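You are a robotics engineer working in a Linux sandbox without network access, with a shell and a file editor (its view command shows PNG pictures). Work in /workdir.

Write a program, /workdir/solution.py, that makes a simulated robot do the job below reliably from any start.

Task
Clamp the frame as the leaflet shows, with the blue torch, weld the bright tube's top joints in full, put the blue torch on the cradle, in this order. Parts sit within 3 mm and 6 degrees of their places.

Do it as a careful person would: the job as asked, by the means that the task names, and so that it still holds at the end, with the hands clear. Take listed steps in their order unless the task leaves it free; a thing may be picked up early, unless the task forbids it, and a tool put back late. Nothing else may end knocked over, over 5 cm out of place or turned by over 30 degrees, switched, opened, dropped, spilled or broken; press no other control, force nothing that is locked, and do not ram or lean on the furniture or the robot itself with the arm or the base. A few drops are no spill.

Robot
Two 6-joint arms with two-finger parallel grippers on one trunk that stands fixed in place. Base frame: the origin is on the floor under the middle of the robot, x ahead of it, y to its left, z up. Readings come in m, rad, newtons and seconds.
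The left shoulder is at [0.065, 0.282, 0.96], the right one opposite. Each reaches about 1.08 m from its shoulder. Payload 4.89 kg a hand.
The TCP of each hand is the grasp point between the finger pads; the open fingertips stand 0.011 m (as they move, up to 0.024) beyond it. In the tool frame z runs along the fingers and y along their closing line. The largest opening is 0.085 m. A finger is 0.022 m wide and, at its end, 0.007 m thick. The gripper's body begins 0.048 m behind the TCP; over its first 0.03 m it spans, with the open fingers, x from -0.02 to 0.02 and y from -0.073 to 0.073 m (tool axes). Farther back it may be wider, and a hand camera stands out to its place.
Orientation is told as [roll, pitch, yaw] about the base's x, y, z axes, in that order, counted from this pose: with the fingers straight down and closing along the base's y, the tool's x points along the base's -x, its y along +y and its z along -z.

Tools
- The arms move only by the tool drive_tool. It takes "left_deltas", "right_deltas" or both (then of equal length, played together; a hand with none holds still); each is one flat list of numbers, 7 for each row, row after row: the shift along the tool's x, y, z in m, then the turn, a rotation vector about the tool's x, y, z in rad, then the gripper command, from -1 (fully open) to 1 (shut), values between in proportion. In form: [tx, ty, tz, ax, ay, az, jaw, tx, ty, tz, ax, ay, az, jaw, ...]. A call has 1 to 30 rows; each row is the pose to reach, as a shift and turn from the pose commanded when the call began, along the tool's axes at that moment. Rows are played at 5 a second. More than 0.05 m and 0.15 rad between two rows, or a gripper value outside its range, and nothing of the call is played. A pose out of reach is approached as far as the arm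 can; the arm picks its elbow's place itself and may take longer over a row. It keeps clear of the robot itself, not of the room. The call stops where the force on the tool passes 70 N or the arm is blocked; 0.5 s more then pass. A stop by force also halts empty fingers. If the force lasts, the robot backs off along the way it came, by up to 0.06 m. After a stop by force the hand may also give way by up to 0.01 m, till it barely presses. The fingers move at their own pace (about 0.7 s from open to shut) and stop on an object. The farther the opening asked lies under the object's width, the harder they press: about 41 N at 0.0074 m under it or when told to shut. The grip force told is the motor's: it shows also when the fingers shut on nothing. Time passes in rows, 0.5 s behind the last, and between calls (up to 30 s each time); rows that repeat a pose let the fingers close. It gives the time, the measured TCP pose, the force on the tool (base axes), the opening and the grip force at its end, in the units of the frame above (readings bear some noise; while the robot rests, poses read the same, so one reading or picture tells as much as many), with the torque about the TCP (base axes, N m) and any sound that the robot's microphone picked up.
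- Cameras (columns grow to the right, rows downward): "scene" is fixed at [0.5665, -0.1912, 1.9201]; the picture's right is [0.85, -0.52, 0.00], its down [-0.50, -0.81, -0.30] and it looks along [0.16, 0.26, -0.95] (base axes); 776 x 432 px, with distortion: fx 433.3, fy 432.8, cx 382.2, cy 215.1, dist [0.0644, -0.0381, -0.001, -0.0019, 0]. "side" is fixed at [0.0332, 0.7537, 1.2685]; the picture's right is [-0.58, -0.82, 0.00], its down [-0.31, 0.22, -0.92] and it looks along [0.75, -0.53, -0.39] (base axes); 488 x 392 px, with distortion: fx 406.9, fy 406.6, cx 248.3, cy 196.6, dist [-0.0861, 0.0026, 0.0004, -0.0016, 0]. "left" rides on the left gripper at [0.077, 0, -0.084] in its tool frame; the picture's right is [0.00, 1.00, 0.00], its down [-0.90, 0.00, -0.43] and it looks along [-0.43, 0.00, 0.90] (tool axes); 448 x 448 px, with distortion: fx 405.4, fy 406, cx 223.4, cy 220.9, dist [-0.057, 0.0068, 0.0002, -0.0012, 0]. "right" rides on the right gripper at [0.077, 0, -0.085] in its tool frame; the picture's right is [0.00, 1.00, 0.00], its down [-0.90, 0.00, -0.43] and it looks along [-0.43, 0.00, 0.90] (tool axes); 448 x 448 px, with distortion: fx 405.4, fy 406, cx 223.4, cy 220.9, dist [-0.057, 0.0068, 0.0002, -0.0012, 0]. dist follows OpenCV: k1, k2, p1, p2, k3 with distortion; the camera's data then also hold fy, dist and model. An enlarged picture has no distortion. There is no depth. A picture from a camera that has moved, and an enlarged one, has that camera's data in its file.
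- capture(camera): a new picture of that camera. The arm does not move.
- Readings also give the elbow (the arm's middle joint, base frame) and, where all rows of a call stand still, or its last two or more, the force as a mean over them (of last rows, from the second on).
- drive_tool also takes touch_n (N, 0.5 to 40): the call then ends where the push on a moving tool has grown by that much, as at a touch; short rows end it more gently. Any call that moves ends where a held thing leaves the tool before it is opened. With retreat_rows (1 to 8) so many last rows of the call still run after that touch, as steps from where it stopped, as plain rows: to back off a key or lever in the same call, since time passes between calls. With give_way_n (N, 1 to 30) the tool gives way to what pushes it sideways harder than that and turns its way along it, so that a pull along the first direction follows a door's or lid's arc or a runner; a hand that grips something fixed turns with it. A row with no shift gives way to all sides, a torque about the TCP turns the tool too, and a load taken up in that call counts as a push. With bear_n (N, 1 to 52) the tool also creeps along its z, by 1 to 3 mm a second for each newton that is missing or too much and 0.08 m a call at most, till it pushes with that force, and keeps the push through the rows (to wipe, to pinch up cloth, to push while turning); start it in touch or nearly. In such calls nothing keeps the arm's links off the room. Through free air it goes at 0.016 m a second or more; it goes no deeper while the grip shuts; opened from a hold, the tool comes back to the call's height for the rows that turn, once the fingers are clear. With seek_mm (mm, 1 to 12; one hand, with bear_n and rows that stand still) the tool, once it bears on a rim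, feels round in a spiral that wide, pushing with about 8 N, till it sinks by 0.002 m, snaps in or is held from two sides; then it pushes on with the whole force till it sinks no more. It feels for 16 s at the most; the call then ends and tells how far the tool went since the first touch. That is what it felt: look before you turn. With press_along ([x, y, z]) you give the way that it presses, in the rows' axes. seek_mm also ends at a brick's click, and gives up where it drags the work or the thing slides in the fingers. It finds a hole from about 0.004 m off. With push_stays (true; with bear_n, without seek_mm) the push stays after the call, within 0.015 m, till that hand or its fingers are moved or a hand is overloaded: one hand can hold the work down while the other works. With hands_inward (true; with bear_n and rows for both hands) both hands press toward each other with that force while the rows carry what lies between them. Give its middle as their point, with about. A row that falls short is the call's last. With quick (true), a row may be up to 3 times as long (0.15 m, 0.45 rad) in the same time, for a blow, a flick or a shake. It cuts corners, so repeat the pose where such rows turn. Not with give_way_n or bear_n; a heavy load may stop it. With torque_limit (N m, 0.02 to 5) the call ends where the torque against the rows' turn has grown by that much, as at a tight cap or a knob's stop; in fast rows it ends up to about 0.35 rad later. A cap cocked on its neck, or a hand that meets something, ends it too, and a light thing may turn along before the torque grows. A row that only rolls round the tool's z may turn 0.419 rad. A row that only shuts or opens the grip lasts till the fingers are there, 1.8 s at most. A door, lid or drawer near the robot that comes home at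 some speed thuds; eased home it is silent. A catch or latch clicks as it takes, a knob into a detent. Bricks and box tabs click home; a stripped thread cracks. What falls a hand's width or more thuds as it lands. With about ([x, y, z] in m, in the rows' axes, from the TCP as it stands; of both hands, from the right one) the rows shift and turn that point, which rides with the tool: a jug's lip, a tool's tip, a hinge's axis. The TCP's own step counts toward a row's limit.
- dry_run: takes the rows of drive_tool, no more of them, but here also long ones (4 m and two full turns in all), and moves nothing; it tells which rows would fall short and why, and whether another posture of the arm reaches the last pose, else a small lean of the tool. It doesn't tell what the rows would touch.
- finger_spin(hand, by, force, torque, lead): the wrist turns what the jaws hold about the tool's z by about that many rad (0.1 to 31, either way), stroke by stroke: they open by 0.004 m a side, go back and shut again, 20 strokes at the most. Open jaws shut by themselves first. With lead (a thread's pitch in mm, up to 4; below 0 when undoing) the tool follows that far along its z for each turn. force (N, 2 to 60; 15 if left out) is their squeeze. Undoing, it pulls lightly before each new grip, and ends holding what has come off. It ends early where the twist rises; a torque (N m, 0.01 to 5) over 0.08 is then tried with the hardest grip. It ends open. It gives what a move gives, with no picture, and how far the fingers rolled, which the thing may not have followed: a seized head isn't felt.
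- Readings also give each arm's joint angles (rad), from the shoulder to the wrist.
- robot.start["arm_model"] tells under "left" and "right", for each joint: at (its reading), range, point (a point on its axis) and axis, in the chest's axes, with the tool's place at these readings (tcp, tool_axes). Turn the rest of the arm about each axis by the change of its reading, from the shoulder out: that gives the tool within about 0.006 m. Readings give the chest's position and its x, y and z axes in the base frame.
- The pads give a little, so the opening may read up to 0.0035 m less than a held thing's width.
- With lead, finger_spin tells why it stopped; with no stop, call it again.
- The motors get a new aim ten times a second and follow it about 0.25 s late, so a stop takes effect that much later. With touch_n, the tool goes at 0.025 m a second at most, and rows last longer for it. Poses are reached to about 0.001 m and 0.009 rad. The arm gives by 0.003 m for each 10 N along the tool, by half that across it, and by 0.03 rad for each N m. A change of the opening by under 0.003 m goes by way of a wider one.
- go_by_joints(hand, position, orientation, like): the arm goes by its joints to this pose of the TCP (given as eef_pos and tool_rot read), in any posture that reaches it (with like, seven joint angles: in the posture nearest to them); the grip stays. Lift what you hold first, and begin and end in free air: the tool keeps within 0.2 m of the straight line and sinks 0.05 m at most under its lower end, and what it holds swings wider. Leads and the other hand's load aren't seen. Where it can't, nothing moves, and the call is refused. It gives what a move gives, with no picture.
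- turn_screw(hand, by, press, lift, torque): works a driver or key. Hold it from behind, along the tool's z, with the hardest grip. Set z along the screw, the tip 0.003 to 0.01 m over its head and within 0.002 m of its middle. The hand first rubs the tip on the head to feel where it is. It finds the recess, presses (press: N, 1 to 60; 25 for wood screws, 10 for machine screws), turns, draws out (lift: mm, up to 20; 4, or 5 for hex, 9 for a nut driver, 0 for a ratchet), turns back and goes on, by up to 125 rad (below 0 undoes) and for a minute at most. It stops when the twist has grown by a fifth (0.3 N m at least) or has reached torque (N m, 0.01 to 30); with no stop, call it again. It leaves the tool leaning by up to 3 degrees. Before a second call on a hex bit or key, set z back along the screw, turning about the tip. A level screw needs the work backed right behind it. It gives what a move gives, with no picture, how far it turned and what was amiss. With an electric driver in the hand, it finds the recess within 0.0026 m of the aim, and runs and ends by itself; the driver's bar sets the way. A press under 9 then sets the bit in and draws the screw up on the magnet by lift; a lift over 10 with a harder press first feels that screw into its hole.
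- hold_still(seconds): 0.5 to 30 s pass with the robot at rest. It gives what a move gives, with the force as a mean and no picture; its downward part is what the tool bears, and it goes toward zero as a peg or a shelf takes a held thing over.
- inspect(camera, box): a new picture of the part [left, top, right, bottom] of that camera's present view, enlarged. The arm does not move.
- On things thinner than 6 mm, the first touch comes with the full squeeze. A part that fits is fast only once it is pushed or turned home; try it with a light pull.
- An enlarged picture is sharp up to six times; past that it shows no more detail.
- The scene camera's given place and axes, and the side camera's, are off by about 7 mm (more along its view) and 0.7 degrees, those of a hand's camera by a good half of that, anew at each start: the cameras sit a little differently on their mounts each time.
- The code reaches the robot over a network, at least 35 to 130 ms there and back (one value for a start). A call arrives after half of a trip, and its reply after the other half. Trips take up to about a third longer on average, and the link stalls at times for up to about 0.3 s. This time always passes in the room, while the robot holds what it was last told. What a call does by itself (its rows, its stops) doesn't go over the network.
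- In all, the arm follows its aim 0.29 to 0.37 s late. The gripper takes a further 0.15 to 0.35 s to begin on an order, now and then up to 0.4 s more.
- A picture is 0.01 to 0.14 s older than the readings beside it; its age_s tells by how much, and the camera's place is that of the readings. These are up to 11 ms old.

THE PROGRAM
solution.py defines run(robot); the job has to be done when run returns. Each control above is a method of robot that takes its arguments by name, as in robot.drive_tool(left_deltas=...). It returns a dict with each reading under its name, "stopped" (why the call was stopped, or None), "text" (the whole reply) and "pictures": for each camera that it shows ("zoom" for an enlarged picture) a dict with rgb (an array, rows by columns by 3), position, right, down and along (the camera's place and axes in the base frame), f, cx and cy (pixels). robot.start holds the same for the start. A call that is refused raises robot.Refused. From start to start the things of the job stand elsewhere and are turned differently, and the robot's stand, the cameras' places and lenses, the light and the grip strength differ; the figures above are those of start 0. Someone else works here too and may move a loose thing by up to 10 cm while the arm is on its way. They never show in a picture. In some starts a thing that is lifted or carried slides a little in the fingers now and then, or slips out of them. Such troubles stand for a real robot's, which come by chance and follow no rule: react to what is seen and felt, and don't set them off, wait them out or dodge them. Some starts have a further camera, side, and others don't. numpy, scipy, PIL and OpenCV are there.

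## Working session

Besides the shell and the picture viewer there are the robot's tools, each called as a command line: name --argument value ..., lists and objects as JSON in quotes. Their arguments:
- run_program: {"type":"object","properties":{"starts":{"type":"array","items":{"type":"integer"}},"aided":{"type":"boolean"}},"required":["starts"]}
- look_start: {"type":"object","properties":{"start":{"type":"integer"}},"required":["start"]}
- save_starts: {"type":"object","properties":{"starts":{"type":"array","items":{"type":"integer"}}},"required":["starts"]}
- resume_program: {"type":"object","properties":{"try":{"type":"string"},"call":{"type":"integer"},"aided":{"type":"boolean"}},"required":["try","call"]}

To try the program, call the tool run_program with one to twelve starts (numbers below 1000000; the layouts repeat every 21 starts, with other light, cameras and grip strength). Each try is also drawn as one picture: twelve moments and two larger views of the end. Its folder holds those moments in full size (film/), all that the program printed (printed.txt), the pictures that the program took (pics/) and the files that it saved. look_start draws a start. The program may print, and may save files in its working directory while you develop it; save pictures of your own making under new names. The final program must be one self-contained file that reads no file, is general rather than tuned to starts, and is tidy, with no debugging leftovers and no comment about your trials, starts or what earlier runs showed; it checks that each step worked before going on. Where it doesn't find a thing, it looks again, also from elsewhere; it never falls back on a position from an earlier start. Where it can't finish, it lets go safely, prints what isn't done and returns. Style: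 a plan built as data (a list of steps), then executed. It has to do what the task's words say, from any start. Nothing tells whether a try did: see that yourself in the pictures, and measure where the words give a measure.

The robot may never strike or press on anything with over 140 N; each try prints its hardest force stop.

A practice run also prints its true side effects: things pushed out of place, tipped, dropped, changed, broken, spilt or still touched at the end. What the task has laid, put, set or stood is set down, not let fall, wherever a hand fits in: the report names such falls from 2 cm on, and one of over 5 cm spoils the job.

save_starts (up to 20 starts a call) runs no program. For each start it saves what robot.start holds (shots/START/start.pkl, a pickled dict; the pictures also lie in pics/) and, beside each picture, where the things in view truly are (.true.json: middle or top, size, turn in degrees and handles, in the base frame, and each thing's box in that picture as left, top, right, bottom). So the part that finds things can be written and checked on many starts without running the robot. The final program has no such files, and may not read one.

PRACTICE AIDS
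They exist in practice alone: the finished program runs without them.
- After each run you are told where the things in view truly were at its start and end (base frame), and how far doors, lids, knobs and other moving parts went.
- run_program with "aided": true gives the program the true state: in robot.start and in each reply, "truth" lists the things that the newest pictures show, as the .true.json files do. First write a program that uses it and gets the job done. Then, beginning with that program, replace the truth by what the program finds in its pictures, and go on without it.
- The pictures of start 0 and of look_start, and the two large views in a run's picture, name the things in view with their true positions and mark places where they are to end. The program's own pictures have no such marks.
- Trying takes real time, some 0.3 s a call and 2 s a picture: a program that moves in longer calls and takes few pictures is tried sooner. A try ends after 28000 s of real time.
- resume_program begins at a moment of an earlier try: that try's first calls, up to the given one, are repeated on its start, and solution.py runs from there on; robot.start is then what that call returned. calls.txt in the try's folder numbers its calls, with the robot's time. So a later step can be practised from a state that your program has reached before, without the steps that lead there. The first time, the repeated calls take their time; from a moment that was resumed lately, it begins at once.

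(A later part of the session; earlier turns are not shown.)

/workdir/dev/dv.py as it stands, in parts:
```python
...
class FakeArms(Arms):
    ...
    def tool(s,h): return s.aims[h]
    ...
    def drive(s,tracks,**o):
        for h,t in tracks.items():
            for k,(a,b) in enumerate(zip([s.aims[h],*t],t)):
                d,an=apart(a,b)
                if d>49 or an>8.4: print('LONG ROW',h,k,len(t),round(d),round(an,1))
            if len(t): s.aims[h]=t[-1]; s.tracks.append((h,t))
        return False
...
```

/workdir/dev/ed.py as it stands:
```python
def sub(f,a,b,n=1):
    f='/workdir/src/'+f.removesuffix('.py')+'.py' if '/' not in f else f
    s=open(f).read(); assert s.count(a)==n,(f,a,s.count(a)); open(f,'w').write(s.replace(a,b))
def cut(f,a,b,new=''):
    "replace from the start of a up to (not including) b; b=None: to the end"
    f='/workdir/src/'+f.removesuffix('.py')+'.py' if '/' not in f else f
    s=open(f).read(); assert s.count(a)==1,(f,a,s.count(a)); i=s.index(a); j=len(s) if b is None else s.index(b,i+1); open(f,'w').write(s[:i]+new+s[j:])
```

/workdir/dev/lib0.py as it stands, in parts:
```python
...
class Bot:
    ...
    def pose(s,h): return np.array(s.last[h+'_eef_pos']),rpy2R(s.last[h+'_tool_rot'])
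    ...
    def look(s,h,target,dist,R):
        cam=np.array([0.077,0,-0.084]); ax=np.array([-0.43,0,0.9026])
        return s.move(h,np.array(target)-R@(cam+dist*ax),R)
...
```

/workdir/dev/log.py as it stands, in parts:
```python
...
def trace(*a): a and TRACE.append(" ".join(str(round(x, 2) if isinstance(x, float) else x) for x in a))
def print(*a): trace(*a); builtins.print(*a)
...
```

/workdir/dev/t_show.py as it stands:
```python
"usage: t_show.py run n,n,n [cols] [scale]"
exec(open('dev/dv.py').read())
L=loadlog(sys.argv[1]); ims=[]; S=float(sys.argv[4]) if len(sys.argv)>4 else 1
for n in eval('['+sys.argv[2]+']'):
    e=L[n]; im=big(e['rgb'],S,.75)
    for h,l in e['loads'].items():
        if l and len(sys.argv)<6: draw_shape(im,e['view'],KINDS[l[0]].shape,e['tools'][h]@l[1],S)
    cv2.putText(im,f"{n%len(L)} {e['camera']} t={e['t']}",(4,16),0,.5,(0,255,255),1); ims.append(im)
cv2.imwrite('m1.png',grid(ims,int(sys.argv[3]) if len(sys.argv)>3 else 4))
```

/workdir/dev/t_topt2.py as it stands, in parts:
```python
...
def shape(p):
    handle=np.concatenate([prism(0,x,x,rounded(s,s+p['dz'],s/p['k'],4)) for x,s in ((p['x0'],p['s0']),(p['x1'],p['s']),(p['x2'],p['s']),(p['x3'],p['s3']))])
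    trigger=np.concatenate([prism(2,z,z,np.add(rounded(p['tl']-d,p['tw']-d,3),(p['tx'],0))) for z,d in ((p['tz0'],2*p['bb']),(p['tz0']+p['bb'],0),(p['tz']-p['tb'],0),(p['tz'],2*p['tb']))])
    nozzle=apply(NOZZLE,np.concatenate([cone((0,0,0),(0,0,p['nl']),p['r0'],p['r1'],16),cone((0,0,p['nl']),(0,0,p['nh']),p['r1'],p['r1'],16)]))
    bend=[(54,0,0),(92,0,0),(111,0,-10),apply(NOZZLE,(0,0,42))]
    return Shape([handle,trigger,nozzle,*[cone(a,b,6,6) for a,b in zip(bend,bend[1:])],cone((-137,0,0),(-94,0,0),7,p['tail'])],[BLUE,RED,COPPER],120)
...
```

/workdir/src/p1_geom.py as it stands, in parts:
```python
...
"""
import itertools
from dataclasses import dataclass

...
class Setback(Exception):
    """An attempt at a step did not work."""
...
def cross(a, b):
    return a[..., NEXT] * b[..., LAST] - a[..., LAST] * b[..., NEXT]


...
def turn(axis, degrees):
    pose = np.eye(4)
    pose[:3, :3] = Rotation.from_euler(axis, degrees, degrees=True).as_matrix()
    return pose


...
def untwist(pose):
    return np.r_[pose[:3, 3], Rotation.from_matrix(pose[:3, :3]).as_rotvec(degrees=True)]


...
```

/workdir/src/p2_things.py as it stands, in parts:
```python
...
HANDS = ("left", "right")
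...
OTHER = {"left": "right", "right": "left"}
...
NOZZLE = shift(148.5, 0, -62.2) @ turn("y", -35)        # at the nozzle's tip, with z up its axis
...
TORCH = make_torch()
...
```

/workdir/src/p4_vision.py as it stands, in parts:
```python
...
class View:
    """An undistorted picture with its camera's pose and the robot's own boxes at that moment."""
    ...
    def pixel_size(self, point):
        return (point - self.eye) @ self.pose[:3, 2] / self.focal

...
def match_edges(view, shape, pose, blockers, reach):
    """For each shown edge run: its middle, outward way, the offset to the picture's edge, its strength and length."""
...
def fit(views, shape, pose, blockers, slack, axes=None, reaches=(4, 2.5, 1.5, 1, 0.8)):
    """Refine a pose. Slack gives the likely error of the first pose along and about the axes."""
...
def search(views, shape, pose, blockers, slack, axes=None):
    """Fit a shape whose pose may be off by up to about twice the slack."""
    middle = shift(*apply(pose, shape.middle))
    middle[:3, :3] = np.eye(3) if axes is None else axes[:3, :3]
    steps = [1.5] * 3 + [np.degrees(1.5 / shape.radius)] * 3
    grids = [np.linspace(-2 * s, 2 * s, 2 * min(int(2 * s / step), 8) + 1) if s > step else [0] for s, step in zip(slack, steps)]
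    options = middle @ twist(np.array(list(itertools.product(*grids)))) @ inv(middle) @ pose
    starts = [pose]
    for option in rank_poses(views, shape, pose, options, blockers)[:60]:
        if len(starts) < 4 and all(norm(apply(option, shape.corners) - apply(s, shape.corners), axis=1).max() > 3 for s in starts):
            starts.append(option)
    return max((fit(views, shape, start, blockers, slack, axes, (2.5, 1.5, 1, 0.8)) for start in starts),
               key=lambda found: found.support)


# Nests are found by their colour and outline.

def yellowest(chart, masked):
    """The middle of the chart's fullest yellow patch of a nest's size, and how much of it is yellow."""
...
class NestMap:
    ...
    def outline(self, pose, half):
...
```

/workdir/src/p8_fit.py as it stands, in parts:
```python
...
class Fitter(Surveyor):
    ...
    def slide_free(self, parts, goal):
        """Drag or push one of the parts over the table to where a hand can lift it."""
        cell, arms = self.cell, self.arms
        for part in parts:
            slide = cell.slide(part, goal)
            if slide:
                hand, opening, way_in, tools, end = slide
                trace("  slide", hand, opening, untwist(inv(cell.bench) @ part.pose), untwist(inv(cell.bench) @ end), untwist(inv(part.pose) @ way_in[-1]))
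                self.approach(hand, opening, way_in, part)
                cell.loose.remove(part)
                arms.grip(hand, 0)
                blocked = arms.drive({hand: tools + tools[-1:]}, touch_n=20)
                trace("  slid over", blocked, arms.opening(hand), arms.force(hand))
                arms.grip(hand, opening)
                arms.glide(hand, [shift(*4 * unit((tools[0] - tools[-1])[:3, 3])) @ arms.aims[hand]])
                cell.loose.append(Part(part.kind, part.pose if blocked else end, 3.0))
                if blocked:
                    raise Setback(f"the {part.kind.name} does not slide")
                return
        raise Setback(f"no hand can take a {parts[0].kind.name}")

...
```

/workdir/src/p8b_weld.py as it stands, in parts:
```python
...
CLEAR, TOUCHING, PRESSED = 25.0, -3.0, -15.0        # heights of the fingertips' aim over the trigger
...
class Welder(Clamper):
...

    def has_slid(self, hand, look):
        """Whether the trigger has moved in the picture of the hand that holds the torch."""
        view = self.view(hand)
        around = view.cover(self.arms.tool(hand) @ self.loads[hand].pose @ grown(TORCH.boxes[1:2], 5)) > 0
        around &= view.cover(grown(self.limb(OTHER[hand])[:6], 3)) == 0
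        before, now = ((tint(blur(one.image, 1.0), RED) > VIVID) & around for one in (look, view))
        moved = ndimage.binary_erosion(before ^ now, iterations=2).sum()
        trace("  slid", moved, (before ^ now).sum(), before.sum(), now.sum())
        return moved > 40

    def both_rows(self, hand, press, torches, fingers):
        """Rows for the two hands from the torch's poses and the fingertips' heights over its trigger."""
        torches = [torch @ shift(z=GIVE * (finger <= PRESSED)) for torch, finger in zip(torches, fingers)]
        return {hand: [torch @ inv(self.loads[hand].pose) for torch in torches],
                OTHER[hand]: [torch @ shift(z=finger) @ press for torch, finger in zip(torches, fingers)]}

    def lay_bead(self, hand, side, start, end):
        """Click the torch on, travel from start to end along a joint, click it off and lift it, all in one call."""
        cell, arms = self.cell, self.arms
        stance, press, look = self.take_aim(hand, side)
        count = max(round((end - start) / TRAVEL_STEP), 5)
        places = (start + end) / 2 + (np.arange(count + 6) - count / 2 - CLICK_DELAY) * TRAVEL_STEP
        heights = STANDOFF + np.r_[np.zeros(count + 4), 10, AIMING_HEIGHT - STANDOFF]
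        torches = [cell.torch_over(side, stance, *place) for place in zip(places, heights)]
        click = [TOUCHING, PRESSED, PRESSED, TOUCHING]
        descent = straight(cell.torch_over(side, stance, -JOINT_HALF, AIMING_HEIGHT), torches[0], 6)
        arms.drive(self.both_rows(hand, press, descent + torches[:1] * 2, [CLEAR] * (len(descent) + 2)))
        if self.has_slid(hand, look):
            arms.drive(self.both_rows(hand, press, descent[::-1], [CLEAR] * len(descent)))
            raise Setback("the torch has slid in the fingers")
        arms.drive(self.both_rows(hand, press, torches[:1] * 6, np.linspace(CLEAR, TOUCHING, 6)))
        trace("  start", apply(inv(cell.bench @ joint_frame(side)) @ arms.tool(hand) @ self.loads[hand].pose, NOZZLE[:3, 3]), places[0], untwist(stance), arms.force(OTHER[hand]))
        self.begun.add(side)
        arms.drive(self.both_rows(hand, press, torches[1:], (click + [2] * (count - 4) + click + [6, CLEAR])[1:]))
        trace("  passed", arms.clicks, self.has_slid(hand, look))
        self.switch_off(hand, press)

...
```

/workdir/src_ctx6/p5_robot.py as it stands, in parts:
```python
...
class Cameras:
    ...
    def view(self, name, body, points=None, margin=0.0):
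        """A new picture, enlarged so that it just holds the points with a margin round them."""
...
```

View /workdir/m1.png

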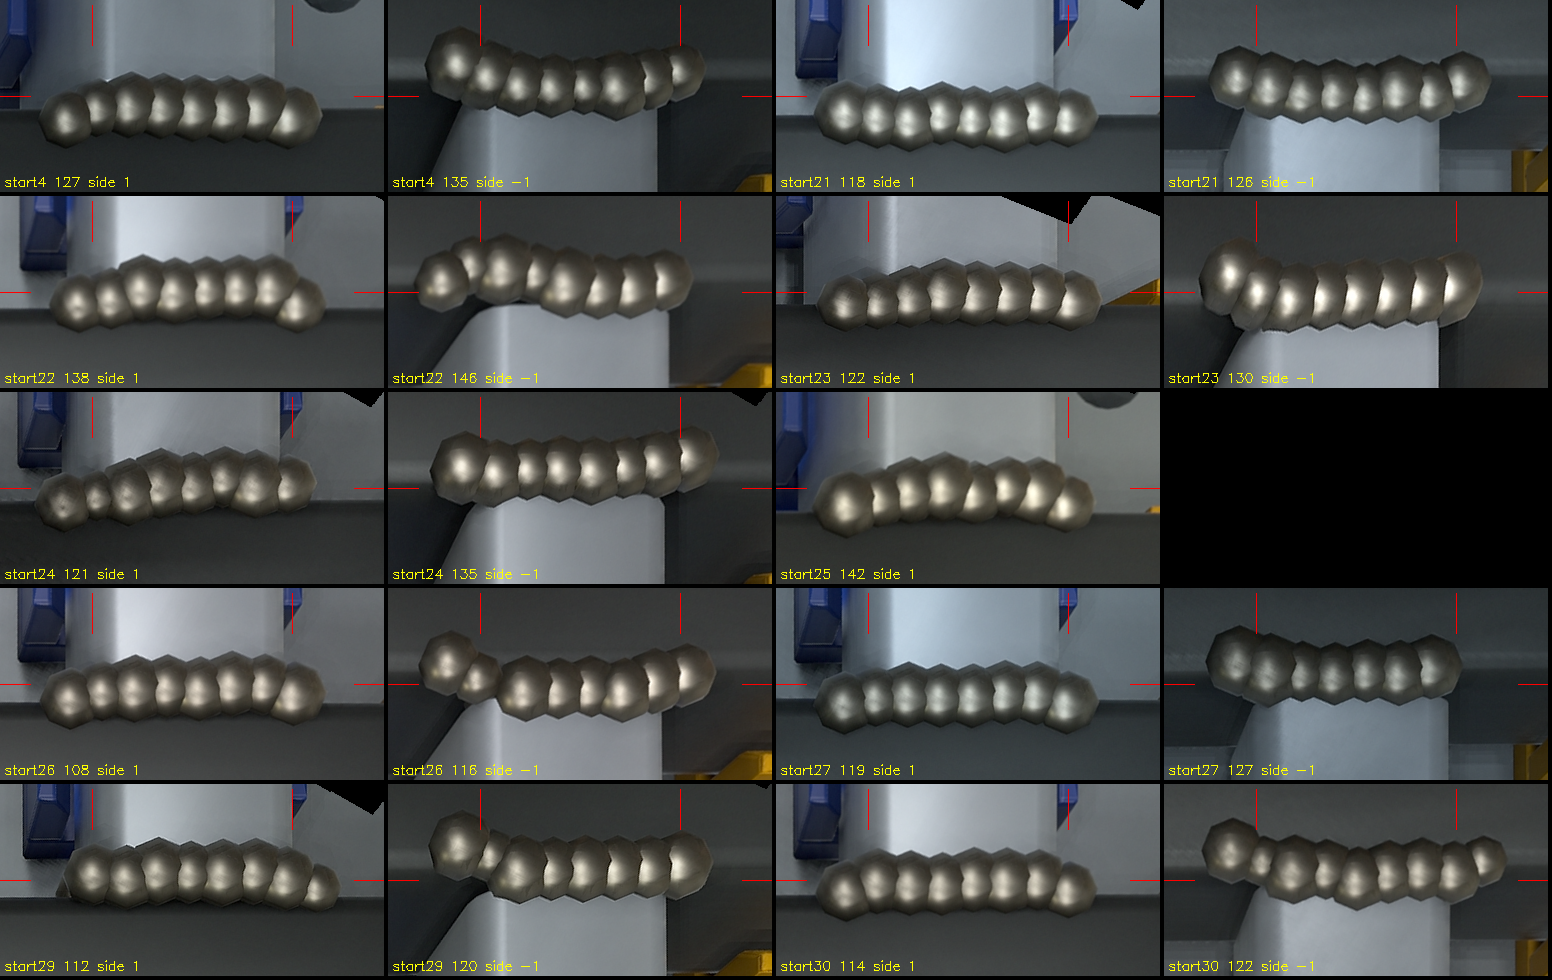

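```bash
cd /workdir && cat > dev/t_slid.py <<'E'
exec(open('dev/dv.py').read())
np.set_printoptions(precision=2)
for run in sys.argv[1:]:
    L=pickle.load(open(f'runs/{run}/log.pkl','rb')); look=None; out=[]
    for n,e in enumerate(L):
        h=e['camera']
        if h in HANDS and e['loads'][h] and e['loads'][h][0]=='torch' and e['points'] is None:
            e['rgb']=cv2.imdecode(e['rgb'],1); v=View(e,e['pose'],e['body']); tool=e['tools'][h]
            if e['openings'][OTHER[h]]>5 or norm(e['tools'][OTHER[h]][:3,3]-tool[:3,3])>120: look=(n,v,tool); continue
            load=e['loads'][h][1]
            # both pictures as if taken now
            old=View(dict(rgb=look[1].image,f=v.focal,cx=e['cx'],cy=e['cy']),v.pose,e['body'])
            def f(view,start): return fit([view],TORCH.shape,start,(),(1.5,0.1,1.5,0.1,3,0.1),tool,(3,2,1.5,1,.8))
            a=f(old,tool@load); b=f(v,a.pose)
            d=untwist(inv(a.pose@NOZZLE)@b.pose@NOZZLE)
            out.append(f"{look[0]}-{n}: {norm(d[:3]):.2f} ({d[4]:.2f}deg) sup {a.support:.2f} {b.support:.2f} len {b.length:.0f}")
    print(run); print('   '+'\n   '.join(out))
E
timeout 500 python3 dev/t_slid.py 025_start{4,21,22,23,24,25,26,27,28,29,30}
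```

```text
025_start4
   120-125: 1.93 (-0.72deg) sup 0.79 0.77 len 310
   120-126: 2.43 (-0.85deg) sup 0.79 0.71 len 310
   128-133: 0.88 (0.18deg) sup 0.81 0.78 len 306
   128-134: 0.11 (-0.04deg) sup 0.81 0.81 len 306
025_start21
   111-116: 3.23 (1.16deg) sup 0.80 0.80 len 230
   111-117: 4.30 (1.47deg) sup 0.80 0.77 len 224
   119-124: 2.32 (0.83deg) sup 0.80 0.78 len 228
   119-125: 2.09 (0.82deg) sup 0.81 0.81 len 218
025_start22
   131-136: 2.51 (0.74deg) sup 0.80 0.74 len 237
   131-137: 1.93 (0.53deg) sup 0.81 0.70 len 256
   139-144: 0.06 (-0.03deg) sup 0.79 0.76 len 262
   139-145: 0.21 (-0.03deg) sup 0.79 0.78 len 237
025_start23
   115-120: 3.58 (1.19deg) sup 0.78 0.74 len 244
   115-121: 1.84 (0.63deg) sup 0.78 0.73 len 237
   123-128: 2.09 (0.75deg) sup 0.79 0.80 len 230
   123-129: 0.42 (0.15deg) sup 0.78 0.78 len 253
025_start24
   114-119: 0.44 (-0.13deg) sup 0.69 0.79 len 318
   114-120: 0.54 (-0.03deg) sup 0.69 0.80 len 318
   122-127: 1.28 (0.25deg) sup 0.78 0.73 len 318
   128-133: 0.78 (0.23deg) sup 0.73 0.76 len 318
   128-134: 1.50 (-0.38deg) sup 0.73 0.72 len 318
025_start25
   135-140: 0.31 (-0.11deg) sup 0.73 0.69 len 331
   135-141: 0.89 (-0.30deg) sup 0.73 0.72 len 329
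   143-148: 1.52 (0.34deg) sup 0.76 0.76 len 304
   149-154: 0.70 (-0.21deg) sup 0.75 0.76 len 305
   155-160: 0.73 (-0.23deg) sup 0.76 0.75 len 312
   161-166: 0.61 (-0.19deg) sup 0.75 0.76 len 305
   167-172: 0.89 (-0.24deg) sup 0.78 0.76 len 297
   173-178: 1.00 (-0.29deg) sup 0.76 0.74 len 304
025_start26
   101-106: 2.41 (0.84deg) sup 0.82 0.75 len 244
   101-107: 2.51 (0.90deg) sup 0.82 0.73 len 234
   109-114: 0.26 (0.08deg) sup 0.81 0.77 len 251
   109-115: 1.25 (0.52deg) sup 0.81 0.77 len 245
025_start27
   112-117: 2.77 (0.97deg) sup 0.84 0.84 len 222
   112-118: 4.65 (1.56deg) sup 0.79 0.78 len 234
   120-125: 1.18 (0.45deg) sup 0.79 0.77 len 243
   120-126: 2.66 (0.86deg) sup 0.78 0.76 len 271
025_start28
   114-119: 0.37 (-0.11deg) sup 0.82 0.87 len 314
   120-125: 0.22 (-0.10deg) sup 0.82 0.83 len 318
   126-131: 0.41 (-0.15deg) sup 0.82 0.82 len 318
   132-137: 0.48 (-0.18deg) sup 0.81 0.81 len 318
   138-143: 0.23 (-0.13deg) sup 0.80 0.79 len 318
   144-149: 0.20 (-0.12deg) sup 0.80 0.79 len 303
025_start29
   105-110: 4.45 (1.50deg) sup 0.80 0.75 len 240
   105-111: 4.51 (1.56deg) sup 0.80 0.73 len 240
   113-118: 0.91 (0.23deg) sup 0.79 0.75 len 230
   113-119: 0.62 (0.23deg) sup 0.79 0.74 len 241
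025_start30
   107-112: 3.43 (1.22deg) sup 0.82 0.80 len 243
   107-113: 0.16 (-0.02deg) sup 0.81 0.80 len 254
   115-120: 1.01 (0.36deg) sup 0.78 0.76 len 250
   115-121: 0.20 (-0.04deg) sup 0.78 0.77 len 250
```

```bash
cd /workdir && python3 dev/t_show.py 025_start29 '105,110,113,118' 4 0.85 x && cp m1.png m2.png && python3 dev/t_show.py 025_start25 '135,140,143,148' 4 0.85 x && python3 -c "
import cv2,numpy as np
cv2.imwrite('m1.png',np.vstack([cv2.imread('m2.png'),cv2.imread('m1.png')]))"
```

```text
(no output)
```

View /workdir/m1.png

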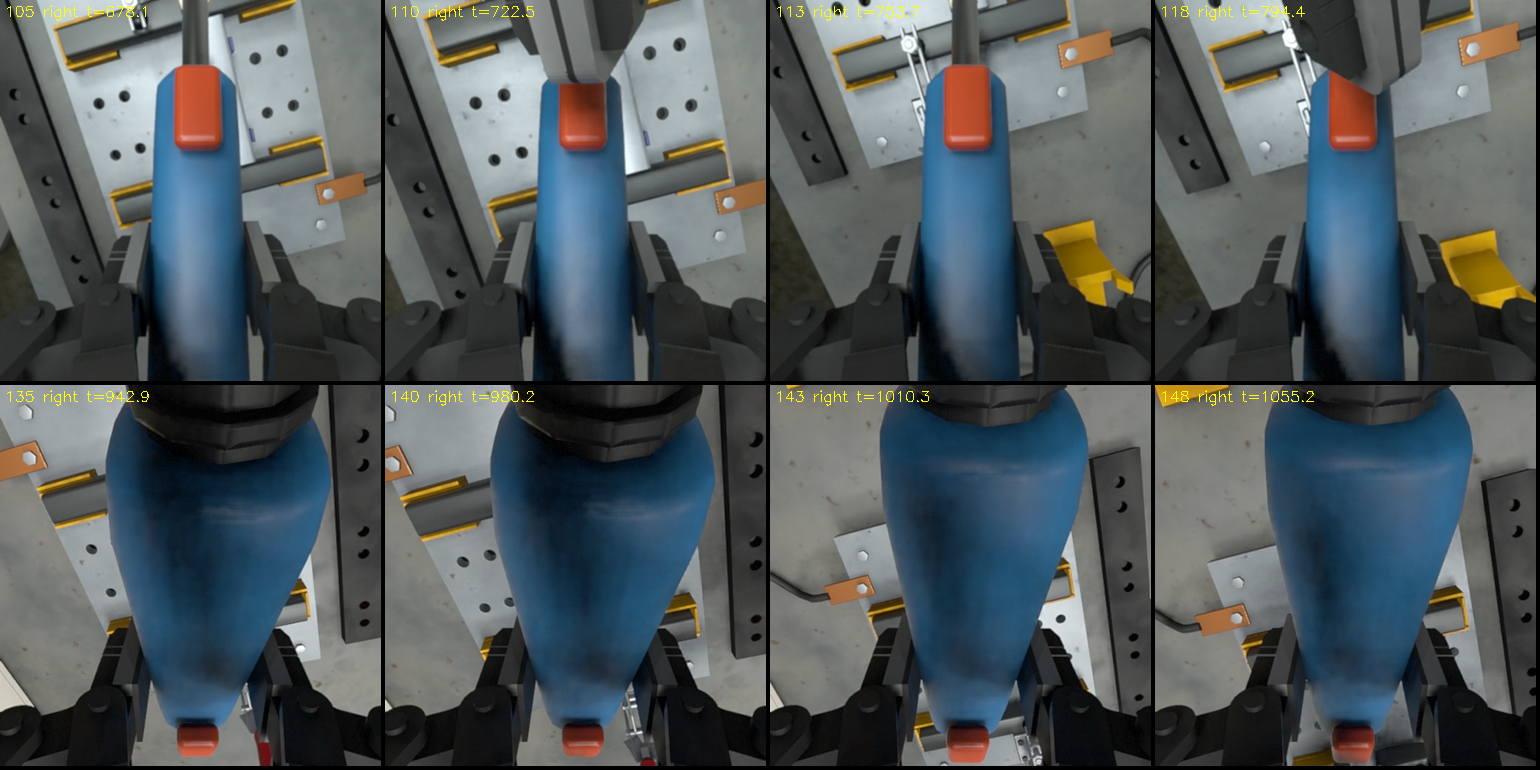

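```bash
cd /workdir && cat > dev/t_slid.py <<'E'
exec(open('dev/dv.py').read())
np.set_printoptions(precision=2)
def moved(old,v,pose):
    (mid,out,a,sa,ln,ti),(_,_,b,sb,_,_)=(match_edges(one,TORCH.shape,pose,(),2.5) for one in (old,v))
    clear=(np.minimum(sa,sb)>0.95)&ti
    px=np.abs(a-b)/np.array([v.pixel_size(m) for m in mid])
    return [round(ln[clear&(np.abs(a-b)>t)].sum()) for t in (.2,.3,.5,.8)],[round(ln[clear&(px>t)].sum()) for t in (1,1.5,2,3)],round(ln[clear].sum())
for run in sys.argv[1:]:
    L=pickle.load(open(f'runs/{run}/log.pkl','rb')); look=None; out=[]
    for n,e in enumerate(L):
        h=e['camera']
        if h in HANDS and e['loads'][h] and e['loads'][h][0]=='torch' and e['points'] is None:
            e['rgb']=cv2.imdecode(e['rgb'],1); v=View(e,e['pose'],e['body']); tool=e['tools'][h]
            load=e['loads'][h][1]
            islook= e['openings'][OTHER[h]]>5 or norm(e['tools'][OTHER[h]][:3,3]-tool[:3,3])>120
            if look:
                old=View(dict(rgb=look[1].image,f=v.focal,cx=e['cx'],cy=e['cy']),v.pose,e['body'])
                s=f"{look[0]}-{n}: {moved(old,v,tool@load)}"
                if islook:
                    new=next((x['loads'][h][1] for x in L[n+5:n+6] if x['loads'][h]),load)
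                    s+=f"   LOOK->LOOK measured {untwist(inv(load@NOZZLE)@new@NOZZLE)}"
                out.append(s)
            if islook: look=(n,v,tool)
    print(run); print('   '+'\n   '.join(out))
E
timeout 500 python3 dev/t_slid.py 025_start{4,21,22,23,24,25,26,27,28,29,30}
```

```text
025_start4
   120-125: ([135, 71, 30, 0], [122, 86, 58, 35], 265)
   120-126: ([132, 92, 42, 9], [115, 100, 70, 48], 251)
   120-128: ([176, 135, 112, 45], [173, 132, 106, 72], 255)   LOOK->LOOK measured [ 2.37  0.36  1.67  0.13 -0.99  0.13]
   128-133: ([37, 37, 15, 15], [52, 23, 15, 15], 203)
   128-134: ([15, 15, 15, 15], [38, 19, 15, 15], 214)
025_start21
   111-116: ([7, 0, 0, 0], [0, 0, 0, 0], 237)
   111-117: ([58, 22, 7, 7], [22, 7, 7, 0], 214)
   111-119: ([41, 15, 15, 7], [15, 15, 15, 7], 301)   LOOK->LOOK measured [ 1.28  0.77  1.65  0.37 -0.6   0.01]
   119-124: ([7, 0, 0, 0], [0, 0, 0, 0], 200)
   119-125: ([0, 0, 0, 0], [0, 0, 0, 0], 192)
025_start22
   131-136: ([0, 0, 0, 0], [0, 0, 0, 0], 185)
   131-137: ([44, 15, 7, 0], [15, 15, 0, 0], 196)
   131-139: ([110, 55, 0, 0], [55, 7, 0, 0], 303)   LOOK->LOOK measured [ 1.54 -1.93  0.89 -0.69 -0.7  -0.02]
   139-144: ([17, 0, 0, 0], [6, 0, 0, 0], 232)
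   139-145: ([22, 15, 7, 0], [15, 7, 7, 0], 222)
025_start23
   115-120: ([7, 7, 0, 0], [7, 0, 0, 0], 176)
   115-121: ([15, 7, 7, 0], [7, 7, 0, 0], 198)
   115-123: ([62, 47, 29, 7], [44, 29, 7, 0], 313)   LOOK->LOOK measured [-0.36 -0.57  0.22 -0.43  0.07  0.27]
   123-128: ([0, 0, 0, 0], [0, 0, 0, 0], 209)
   123-129: ([7, 7, 0, 0], [7, 0, 0, 0], 234)
025_start24
   114-119: ([42, 7, 0, 0], [25, 13, 0, 0], 234)
   114-120: ([78, 4, 0, 0], [32, 4, 0, 0], 263)
   114-122: ([96, 78, 44, 0], [103, 46, 23, 0], 261)   LOOK->LOOK measured [ 0.16  0.01  0.5   0.59 -0.19 -0.53]
   122-127: ([71, 51, 15, 0], [57, 22, 15, 0], 232)
   122-128: ([50, 44, 15, 7], [50, 35, 29, 15], 217)   LOOK->LOOK measured [ 0.42  0.27  0.52 -0.04 -0.33  0.17]
   128-133: ([67, 29, 15, 7], [52, 7, 7, 7], 228)
   128-134: ([67, 44, 22, 7], [72, 30, 15, 15], 199)
025_start25
   135-140: ([22, 10, 9, 9], [33, 20, 13, 9], 265)
   135-141: ([36, 16, 9, 9], [43, 36, 30, 15], 254)
   135-143: ([261, 261, 219, 164], [265, 239, 219, 185], 279)   LOOK->LOOK measured [ 8.93  1.21  5.88  0.29 -3.78  0.01]
   143-148: ([41, 29, 0, 0], [45, 12, 7, 0], 258)
   143-149: ([48, 34, 7, 0], [56, 12, 12, 0], 258)   LOOK->LOOK measured [ 0.61  0.42  0.75  0.14 -0.32  0.08]
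   149-154: ([0, 0, 0, 0], [0, 0, 0, 0], 258)
   149-155: ([0, 0, 0, 0], [12, 0, 0, 0], 258)   LOOK->LOOK measured [ 0.13 -0.05 -0.14 -0.19 -0.05  0.23]
   155-160: ([0, 0, 0, 0], [0, 0, 0, 0], 258)
   155-161: ([4, 0, 0, 0], [4, 4, 0, 0], 258)   LOOK->LOOK measured [ 1.19  0.26  0.35  0.18 -0.38 -0.2 ]
   161-166: ([7, 0, 0, 0], [7, 0, 0, 0], 258)
   161-167: ([0, 0, 0, 0], [4, 0, 0, 0], 258)   LOOK->LOOK measured [ 0.13  0.1   1.13  0.16 -0.41 -0.11]
   167-172: ([0, 0, 0, 0], [0, 0, 0, 0], 239)
   167-173: ([0, 0, 0, 0], [0, 0, 0, 0], 246)   LOOK->LOOK measured [ 0.04 -0.92 -0.25 -0.59  0.15  0.36]
   173-178: ([7, 0, 0, 0], [0, 0, 0, 0], 258)
025_start26
   101-106: ([15, 7, 7, 0], [7, 7, 7, 0], 175)
   101-107: ([37, 15, 7, 0], [15, 7, 7, 0], 161)
   101-109: ([64, 50, 7, 0], [50, 7, 7, 0], 261)   LOOK->LOOK measured [ 0.77 -0.31  0.26 -0.18 -0.39  0.28]
   109-114: ([7, 7, 0, 0], [7, 0, 0, 0], 232)
   109-115: ([13, 0, 0, 0], [0, 0, 0, 0], 234)
025_start27
   112-117: ([7, 7, 0, 0], [7, 0, 0, 0], 218)
   112-118: ([29, 22, 7, 7], [15, 7, 7, 7], 217)
   112-120: ([20, 20, 7, 0], [15, 7, 0, 0], 298)   LOOK->LOOK measured [ 1.06  0.62  0.79  0.28 -0.51  0.02]
   120-125: ([0, 0, 0, 0], [0, 0, 0, 0], 221)
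   120-126: ([20, 11, 0, 0], [11, 0, 0, 0], 240)
025_start28
   114-119: ([13, 0, 0, 0], [29, 6, 0, 0], 289)
   114-120: ([13, 0, 0, 0], [23, 6, 0, 0], 289)   LOOK->LOOK measured [ 0.44  0.28  0.9   0.46 -0.38 -0.36]
   120-125: ([7, 0, 0, 0], [7, 0, 0, 0], 311)
   120-126: ([0, 0, 0, 0], [0, 0, 0, 0], 304)   LOOK->LOOK measured [ 1.51 -0.3   0.21 -0.09 -0.43  0.05]
   126-131: ([13, 0, 0, 0], [13, 0, 0, 0], 297)
   126-132: ([0, 0, 0, 0], [7, 0, 0, 0], 297)   LOOK->LOOK measured [ 0.23  0.21  0.9   0.05 -0.16 -0.1 ]
   132-137: ([20, 6, 0, 0], [20, 6, 0, 0], 260)
   132-138: ([0, 0, 0, 0], [0, 0, 0, 0], 282)   LOOK->LOOK measured [ 1.41 -0.07  0.45  0.37 -0.48 -0.16]
   138-143: ([7, 7, 0, 0], [7, 7, 0, 0], 249)
   138-144: ([0, 0, 0, 0], [0, 0, 0, 0], 293)   LOOK->LOOK measured [ 0.9  -0.15  0.72 -0.12 -0.38  0.04]
   144-149: ([7, 7, 0, 0], [7, 7, 7, 0], 234)
025_start29
   105-110: ([12, 6, 0, 0], [6, 0, 0, 0], 182)
   105-111: ([32, 32, 7, 0], [32, 13, 0, 0], 208)
   105-113: ([78, 65, 7, 0], [48, 7, 7, 0], 282)   LOOK->LOOK measured [ 0.3  -0.24 -0.08 -0.37 -0.16  0.28]
   113-118: ([13, 7, 7, 7], [7, 7, 7, 7], 208)
   113-119: ([28, 15, 7, 7], [15, 7, 7, 7], 221)
025_start30
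   107-112: ([11, 0, 0, 0], [0, 0, 0, 0], 222)
   107-113: ([15, 15, 0, 0], [15, 0, 0, 0], 230)
   107-115: ([32, 24, 0, 0], [11, 7, 0, 0], 298)   LOOK->LOOK measured [ 0.2   0.37  0.02  0.19 -0.16  0.01]
   115-120: ([0, 0, 0, 0], [0, 0, 0, 0], 221)
   115-121: ([7, 0, 0, 0], [0, 0, 0, 0], 235)
```

```bash
cd /workdir && python3 - <<'E'
s=open('dev/t_slid.py').read()
a=s.index('def moved'); b=s.index('for run in')
s=s[:a]+'''def moved(old,v,pose):
    (mid,out,a,sa,ln,ti),(_,_,b,sb,_,_)=(match_edges(one,TORCH.shape,pose,(),3) for one in (old,v))
    lev=np.radians(cross(mid-tool[:3,3],out)@tool[:3,1])
    w=ln*np.minimum(sa,sb)**2*ti*np.abs(lev)
    p=(b-a)/lev; o=np.argsort(p); med=p[o][np.searchsorted(np.cumsum(w[o]),w.sum()/2)]
    return round(float(med),2),round(float(np.average(np.abs(p)>1,weights=w)),2),round(w.sum())
'''+s[b:]
s=s.replace('''f"   LOOK->LOOK measured {untwist(inv(load@NOZZLE)@new@NOZZLE)}"''','''f" L {untwist(inv(load@NOZZLE)@new@NOZZLE)[4]:.2f}"''').replace("print(run); print('   '+'\\n   '.join(out))","print(run,' | '.join(out))")
open('dev/t_slid.py','w').write(s)
E
timeout 500 python3 dev/t_slid.py 025_start{4,21,22,23,24,25,26,27,28,29,30}; ls runs | tail -60 | tr '\n' ' '
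```

```text
025_start4 120-125: (-0.67, 0.37, 71) | 120-126: (-0.77, 0.41, 67) | 120-128: (-1.48, 0.79, 73) L -0.99 | 128-133: (-0.24, 0.15, 54) | 128-134: (-0.22, 0.15, 59)
025_start21 111-116: (-0.21, 0.26, 19) | 111-117: (-0.23, 0.48, 18) | 111-119: (0.12, 0.14, 58) L -0.60 | 119-124: (-0.07, 0.08, 16) | 119-125: (0.4, 0.25, 13)
025_start22 131-136: (-0.34, 0.35, 14) | 131-137: (-0.62, 0.5, 15) | 131-139: (0.2, 0.3, 50) L -0.70 | 139-144: (-0.17, 0.24, 23) | 139-145: (-0.19, 0.27, 18)
025_start23 115-120: (-0.53, 0.4, 15) | 115-121: (-0.5, 0.43, 15) | 115-123: (0.03, 0.11, 66) L 0.07 | 123-128: (-0.22, 0.11, 17) | 123-129: (-0.2, 0.06, 21)
025_start24 114-119: (-0.13, 0.14, 60) | 114-120: (-0.07, 0.13, 61) | 114-122: (-1.06, 0.56, 60) L -0.19 | 122-127: (-0.15, 0.37, 47) | 122-128: (-0.1, 0.28, 51) L -0.33 | 128-133: (0.4, 0.31, 50) | 128-134: (-0.03, 0.47, 46)
025_start25 135-140: (-0.14, 0.07, 77) | 135-141: (-0.28, 0.07, 75) | 135-143: (-3.79, 0.96, 76) L -3.78 | 143-148: (-0.01, 0.23, 53) | 143-149: (-0.11, 0.24, 53) L -0.32 | 149-154: (-0.24, 0.04, 52) | 149-155: (-0.26, 0.03, 53) L -0.05 | 155-160: (-0.2, 0.04, 52) | 155-161: (-0.22, 0.02, 53) L -0.38 | 161-166: (-0.24, 0.04, 51) | 161-167: (-0.21, 0.01, 52) L -0.41 | 167-172: (-0.16, 0.08, 49) | 167-173: (-0.2, 0.02, 50) L 0.15 | 173-178: (-0.18, 0.04, 51)
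025_start26 101-106: (-0.44, 0.17, 17) | 101-107: (-0.43, 0.35, 16) | 101-109: (0.1, 0.16, 42) L -0.39 | 109-114: (-0.3, 0.09, 24) | 109-115: (-0.36, 0.17, 25)
025_start27 112-117: (-0.32, 0.14, 17) | 112-118: (-0.35, 0.37, 21) | 112-120: (0.07, 0.11, 54) L -0.51 | 120-125: (-0.08, 0.09, 20) | 120-126: (-0.79, 0.3, 27)
025_start28 114-119: (-0.17, 0.05, 64) | 114-120: (-0.28, 0.06, 64) L -0.38 | 120-125: (-0.05, 0.03, 64) | 120-126: (-0.22, 0.03, 64) L -0.43 | 126-131: (-0.13, 0.03, 63) | 126-132: (-0.29, 0.02, 63) L -0.16 | 132-137: (-0.22, 0.07, 56) | 132-138: (-0.37, 0.01, 56) L -0.48 | 138-143: (-0.22, 0.05, 53) | 138-144: (-0.33, 0.03, 55) L -0.38 | 144-149: (-0.09, 0.06, 52)
025_start29 105-110: (-0.58, 0.39, 16) | 105-111: (-0.51, 0.49, 17) | 105-113: (0.25, 0.35, 41) L -0.16 | 113-118: (-0.26, 0.28, 17) | 113-119: (-0.1, 0.31, 19)
025_start30 107-112: (-0.21, 0.14, 19) | 107-113: (-0.19, 0.3, 22) | 107-115: (0.17, 0.15, 55) L -0.16 | 115-120: (-0.18, 0.1, 21) | 115-121: (-0.1, 0.02, 22)
001_start0 003_start3 004_start9 005_start9 006_start9 007_start9 008_start9 009_start0 009_start2 009_start4 009_start6 010_start0 010_start1 011_start0 011_start1 011_start3 011_start9 012_start0 012_start1 012_start2 012_start3 012_start4 012_start9 013_start9 014_start0 015_start0 016_start0 017_start0 018_start0 019_start0 020_start0 021_start0 022_start1 022_start2 022_start3 022_start4 022_start5 022_start6 023_start4 024_start2 025_start21 025_start22 025_start23 025_start24 025_start25 025_start26 025_start27 025_start28 025_start29 025_start30 025_start4 025_start44 
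```

```bash
cd /workdir && cp -r src src_ctx7 && python3 - <<'E'
exec(open('dev/ed.py').read())
sub('p1_geom','import itertools\n','import copy\nimport itertools\n')
cut('p8b_weld','    def has_slid(','    def both_rows(','')
sub('p8b_weld','''        if self.has_slid(hand, look):
            arms.drive(self.both_rows(hand, press, descent[::-1], [CLEAR] * len(descent)))
            raise Setback("the torch has slid in the fingers")
''','''        slid = turn_in_pads(look, self.view(hand), TORCH.shape, arms.tool(hand), load.pose)
        trace("  slid", slid)
        if abs(slid) > 2:
            arms.drive(self.both_rows(hand, press, descent[::-1], [CLEAR] * len(descent)))
            raise Setback("the torch has slid in the fingers")
        if abs(slid) > 0.7:
            load.pose = turn("y", slid) @ load.pose
''')
sub('p8b_weld','''        cell, arms = self.cell, self.arms
        stance, press, look''','''        cell, arms, load = self.cell, self.arms, self.loads[hand]
        stance, press, look''')
sub('p8b_weld','trace("  passed", arms.clicks, self.has_slid(hand, look))','trace("  passed", arms.clicks, turn_in_pads(look, self.view(hand), TORCH.shape, arms.tool(hand), load.pose))')
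sub('p4_vision','''    steps = [1.5] * 3 + [np.degrees(1.5 / shape.radius)] * 3
    grids = [np.linspace(-2 * s, 2 * s, 2 * min(int(2 * s / step), 8) + 1) if s > step else [0] for s, step in zip(slack, steps)]
''','''    steps = np.repeat([1.5, np.degrees(1.5 / shape.radius)], 3)
    counts = np.minimum(2 * (slack / steps), 8).astype(int) * (slack > steps)
    while np.prod(2 * counts + 1) > 6000:
        counts[counts.argmax()] -= 1
    grids = [np.linspace(-2 * s, 2 * s, 2 * count + 1) if count else [0] for s, count in zip(slack, counts)]
''')
sub('p4_vision','''

# Nests are found by their colour and outline.''','''

def turn_in_pads(earlier, view, shape, tool, held):
    """By how much a held thing has turned about the pads' closing line between two pictures of its hand's camera."""
    then = copy.copy(view)
    then.image = earlier.image
    middles, outward, after, strengths, lengths, tinted = match_edges(view, shape, tool @ held, (), 3)
    _, _, before, earlier_strengths, _, _ = match_edges(then, shape, tool @ held, (), 3)
    levers = np.radians(cross(middles - tool[:3, 3], outward) @ tool[:3, 1])
    weights = lengths * tinted * np.abs(levers) * np.minimum(strengths, earlier_strengths) ** 2
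    angles = np.arange(-8, 8, 0.05)
    return angles[(np.abs(angles[:, None] - (after - before) / levers) @ weights + 0.01 * np.abs(angles)).argmin()]


# Nests are found by their colour and outline.''')
E
for d in runs/025_*; do echo == $d; cat $d/printed.txt | grep -v "^==" | uniq -c | cut -c1-200; done; grep -h "heard\|left the tool\|leaves" runs/025_*/trace.txt | grep -v click | cut -c1-220 | head -40
```

```text
== runs/025_start21
      1 lay the right beam in its nests: stopped in row 16 (left hand): the held thing left the tool; the commanded pose is now the measured one
== runs/025_start22
      1 seat the far left nest: the fingers did not close well on the nest
      1 seat the far right nest: the nest cannot be put in its place as it is held
      1 lay the bright tube in its saddles: the tube is not seen in the fingers
      1 lay the bright tube in its saddles: stopped in row 17 (left hand): the held thing left the tool; the commanded pose is now the measured one
== runs/025_start23
== runs/025_start24
      1 seat the near right nest: the nest cannot be put in its place as it is held
      1 weld the right joint: the torch has slid in the fingers
== runs/025_start25
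      1 seat the near right nest: stopped in row 18 (right hand): the held thing left the tool; the commanded pose is now the measured one
      6 weld the right joint: the torch has slid in the fingers
      1 NOT DONE
== runs/025_start26
== runs/025_start27
      1 lay the left beam in its nests: stopped in row 9 (left hand): the held thing left the tool; the commanded pose is now the measured one
== runs/025_start28
      1 seat the near left nest: the fingers did not close well on the nest
      1 seat the near right nest: the nest cannot be put in its place as it is held
      6 weld the left joint: the torch has slid in the fingers
      1 NOT DONE
== runs/025_start29
      1 seat the near left nest: the nest has moved
== runs/025_start30
      1 lay the left beam in its nests: stopped in row 6 (left hand): the held thing left the tool; the commanded pose is now the measured one
== runs/025_start4
== runs/025_start44
      1 lay the right beam in its nests: the beam is not where it was seen
   [drive_tool t=406.9] heard: thud | stopped in row 16 (left hand): the held thing left the tool; the commanded pose is now the measured one
lay the right beam in its nests: stopped in row 16 (left hand): the held thing left the tool; the commanded pose is now the measured one
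   [drive_tool t=685.5] heard: thud | stopped in row 17 (left hand): the held thing left the tool; the commanded pose is now the measured one
lay the bright tube in its saddles: stopped in row 17 (left hand): the held thing left the tool; the commanded pose is now the measured one
   [drive_tool t=334.2] heard: thud | stopped in row 18 (right hand): the held thing left the tool; the commanded pose is now the measured one
seat the near right nest: stopped in row 18 (right hand): the held thing left the tool; the commanded pose is now the measured one
   [drive_tool t=486.7] heard: thud | stopped in row 9 (left hand): the held thing left the tool; the commanded pose is now the measured one
lay the left beam in its nests: stopped in row 9 (left hand): the held thing left the tool; the commanded pose is now the measured one
   [drive_tool t=428.8] stopped in row 6 (left hand): the held thing left the tool; the commanded pose is now the measured one
lay the left beam in its nests: stopped in row 6 (left hand): the held thing left the tool; the commanded pose is now the measured one
```

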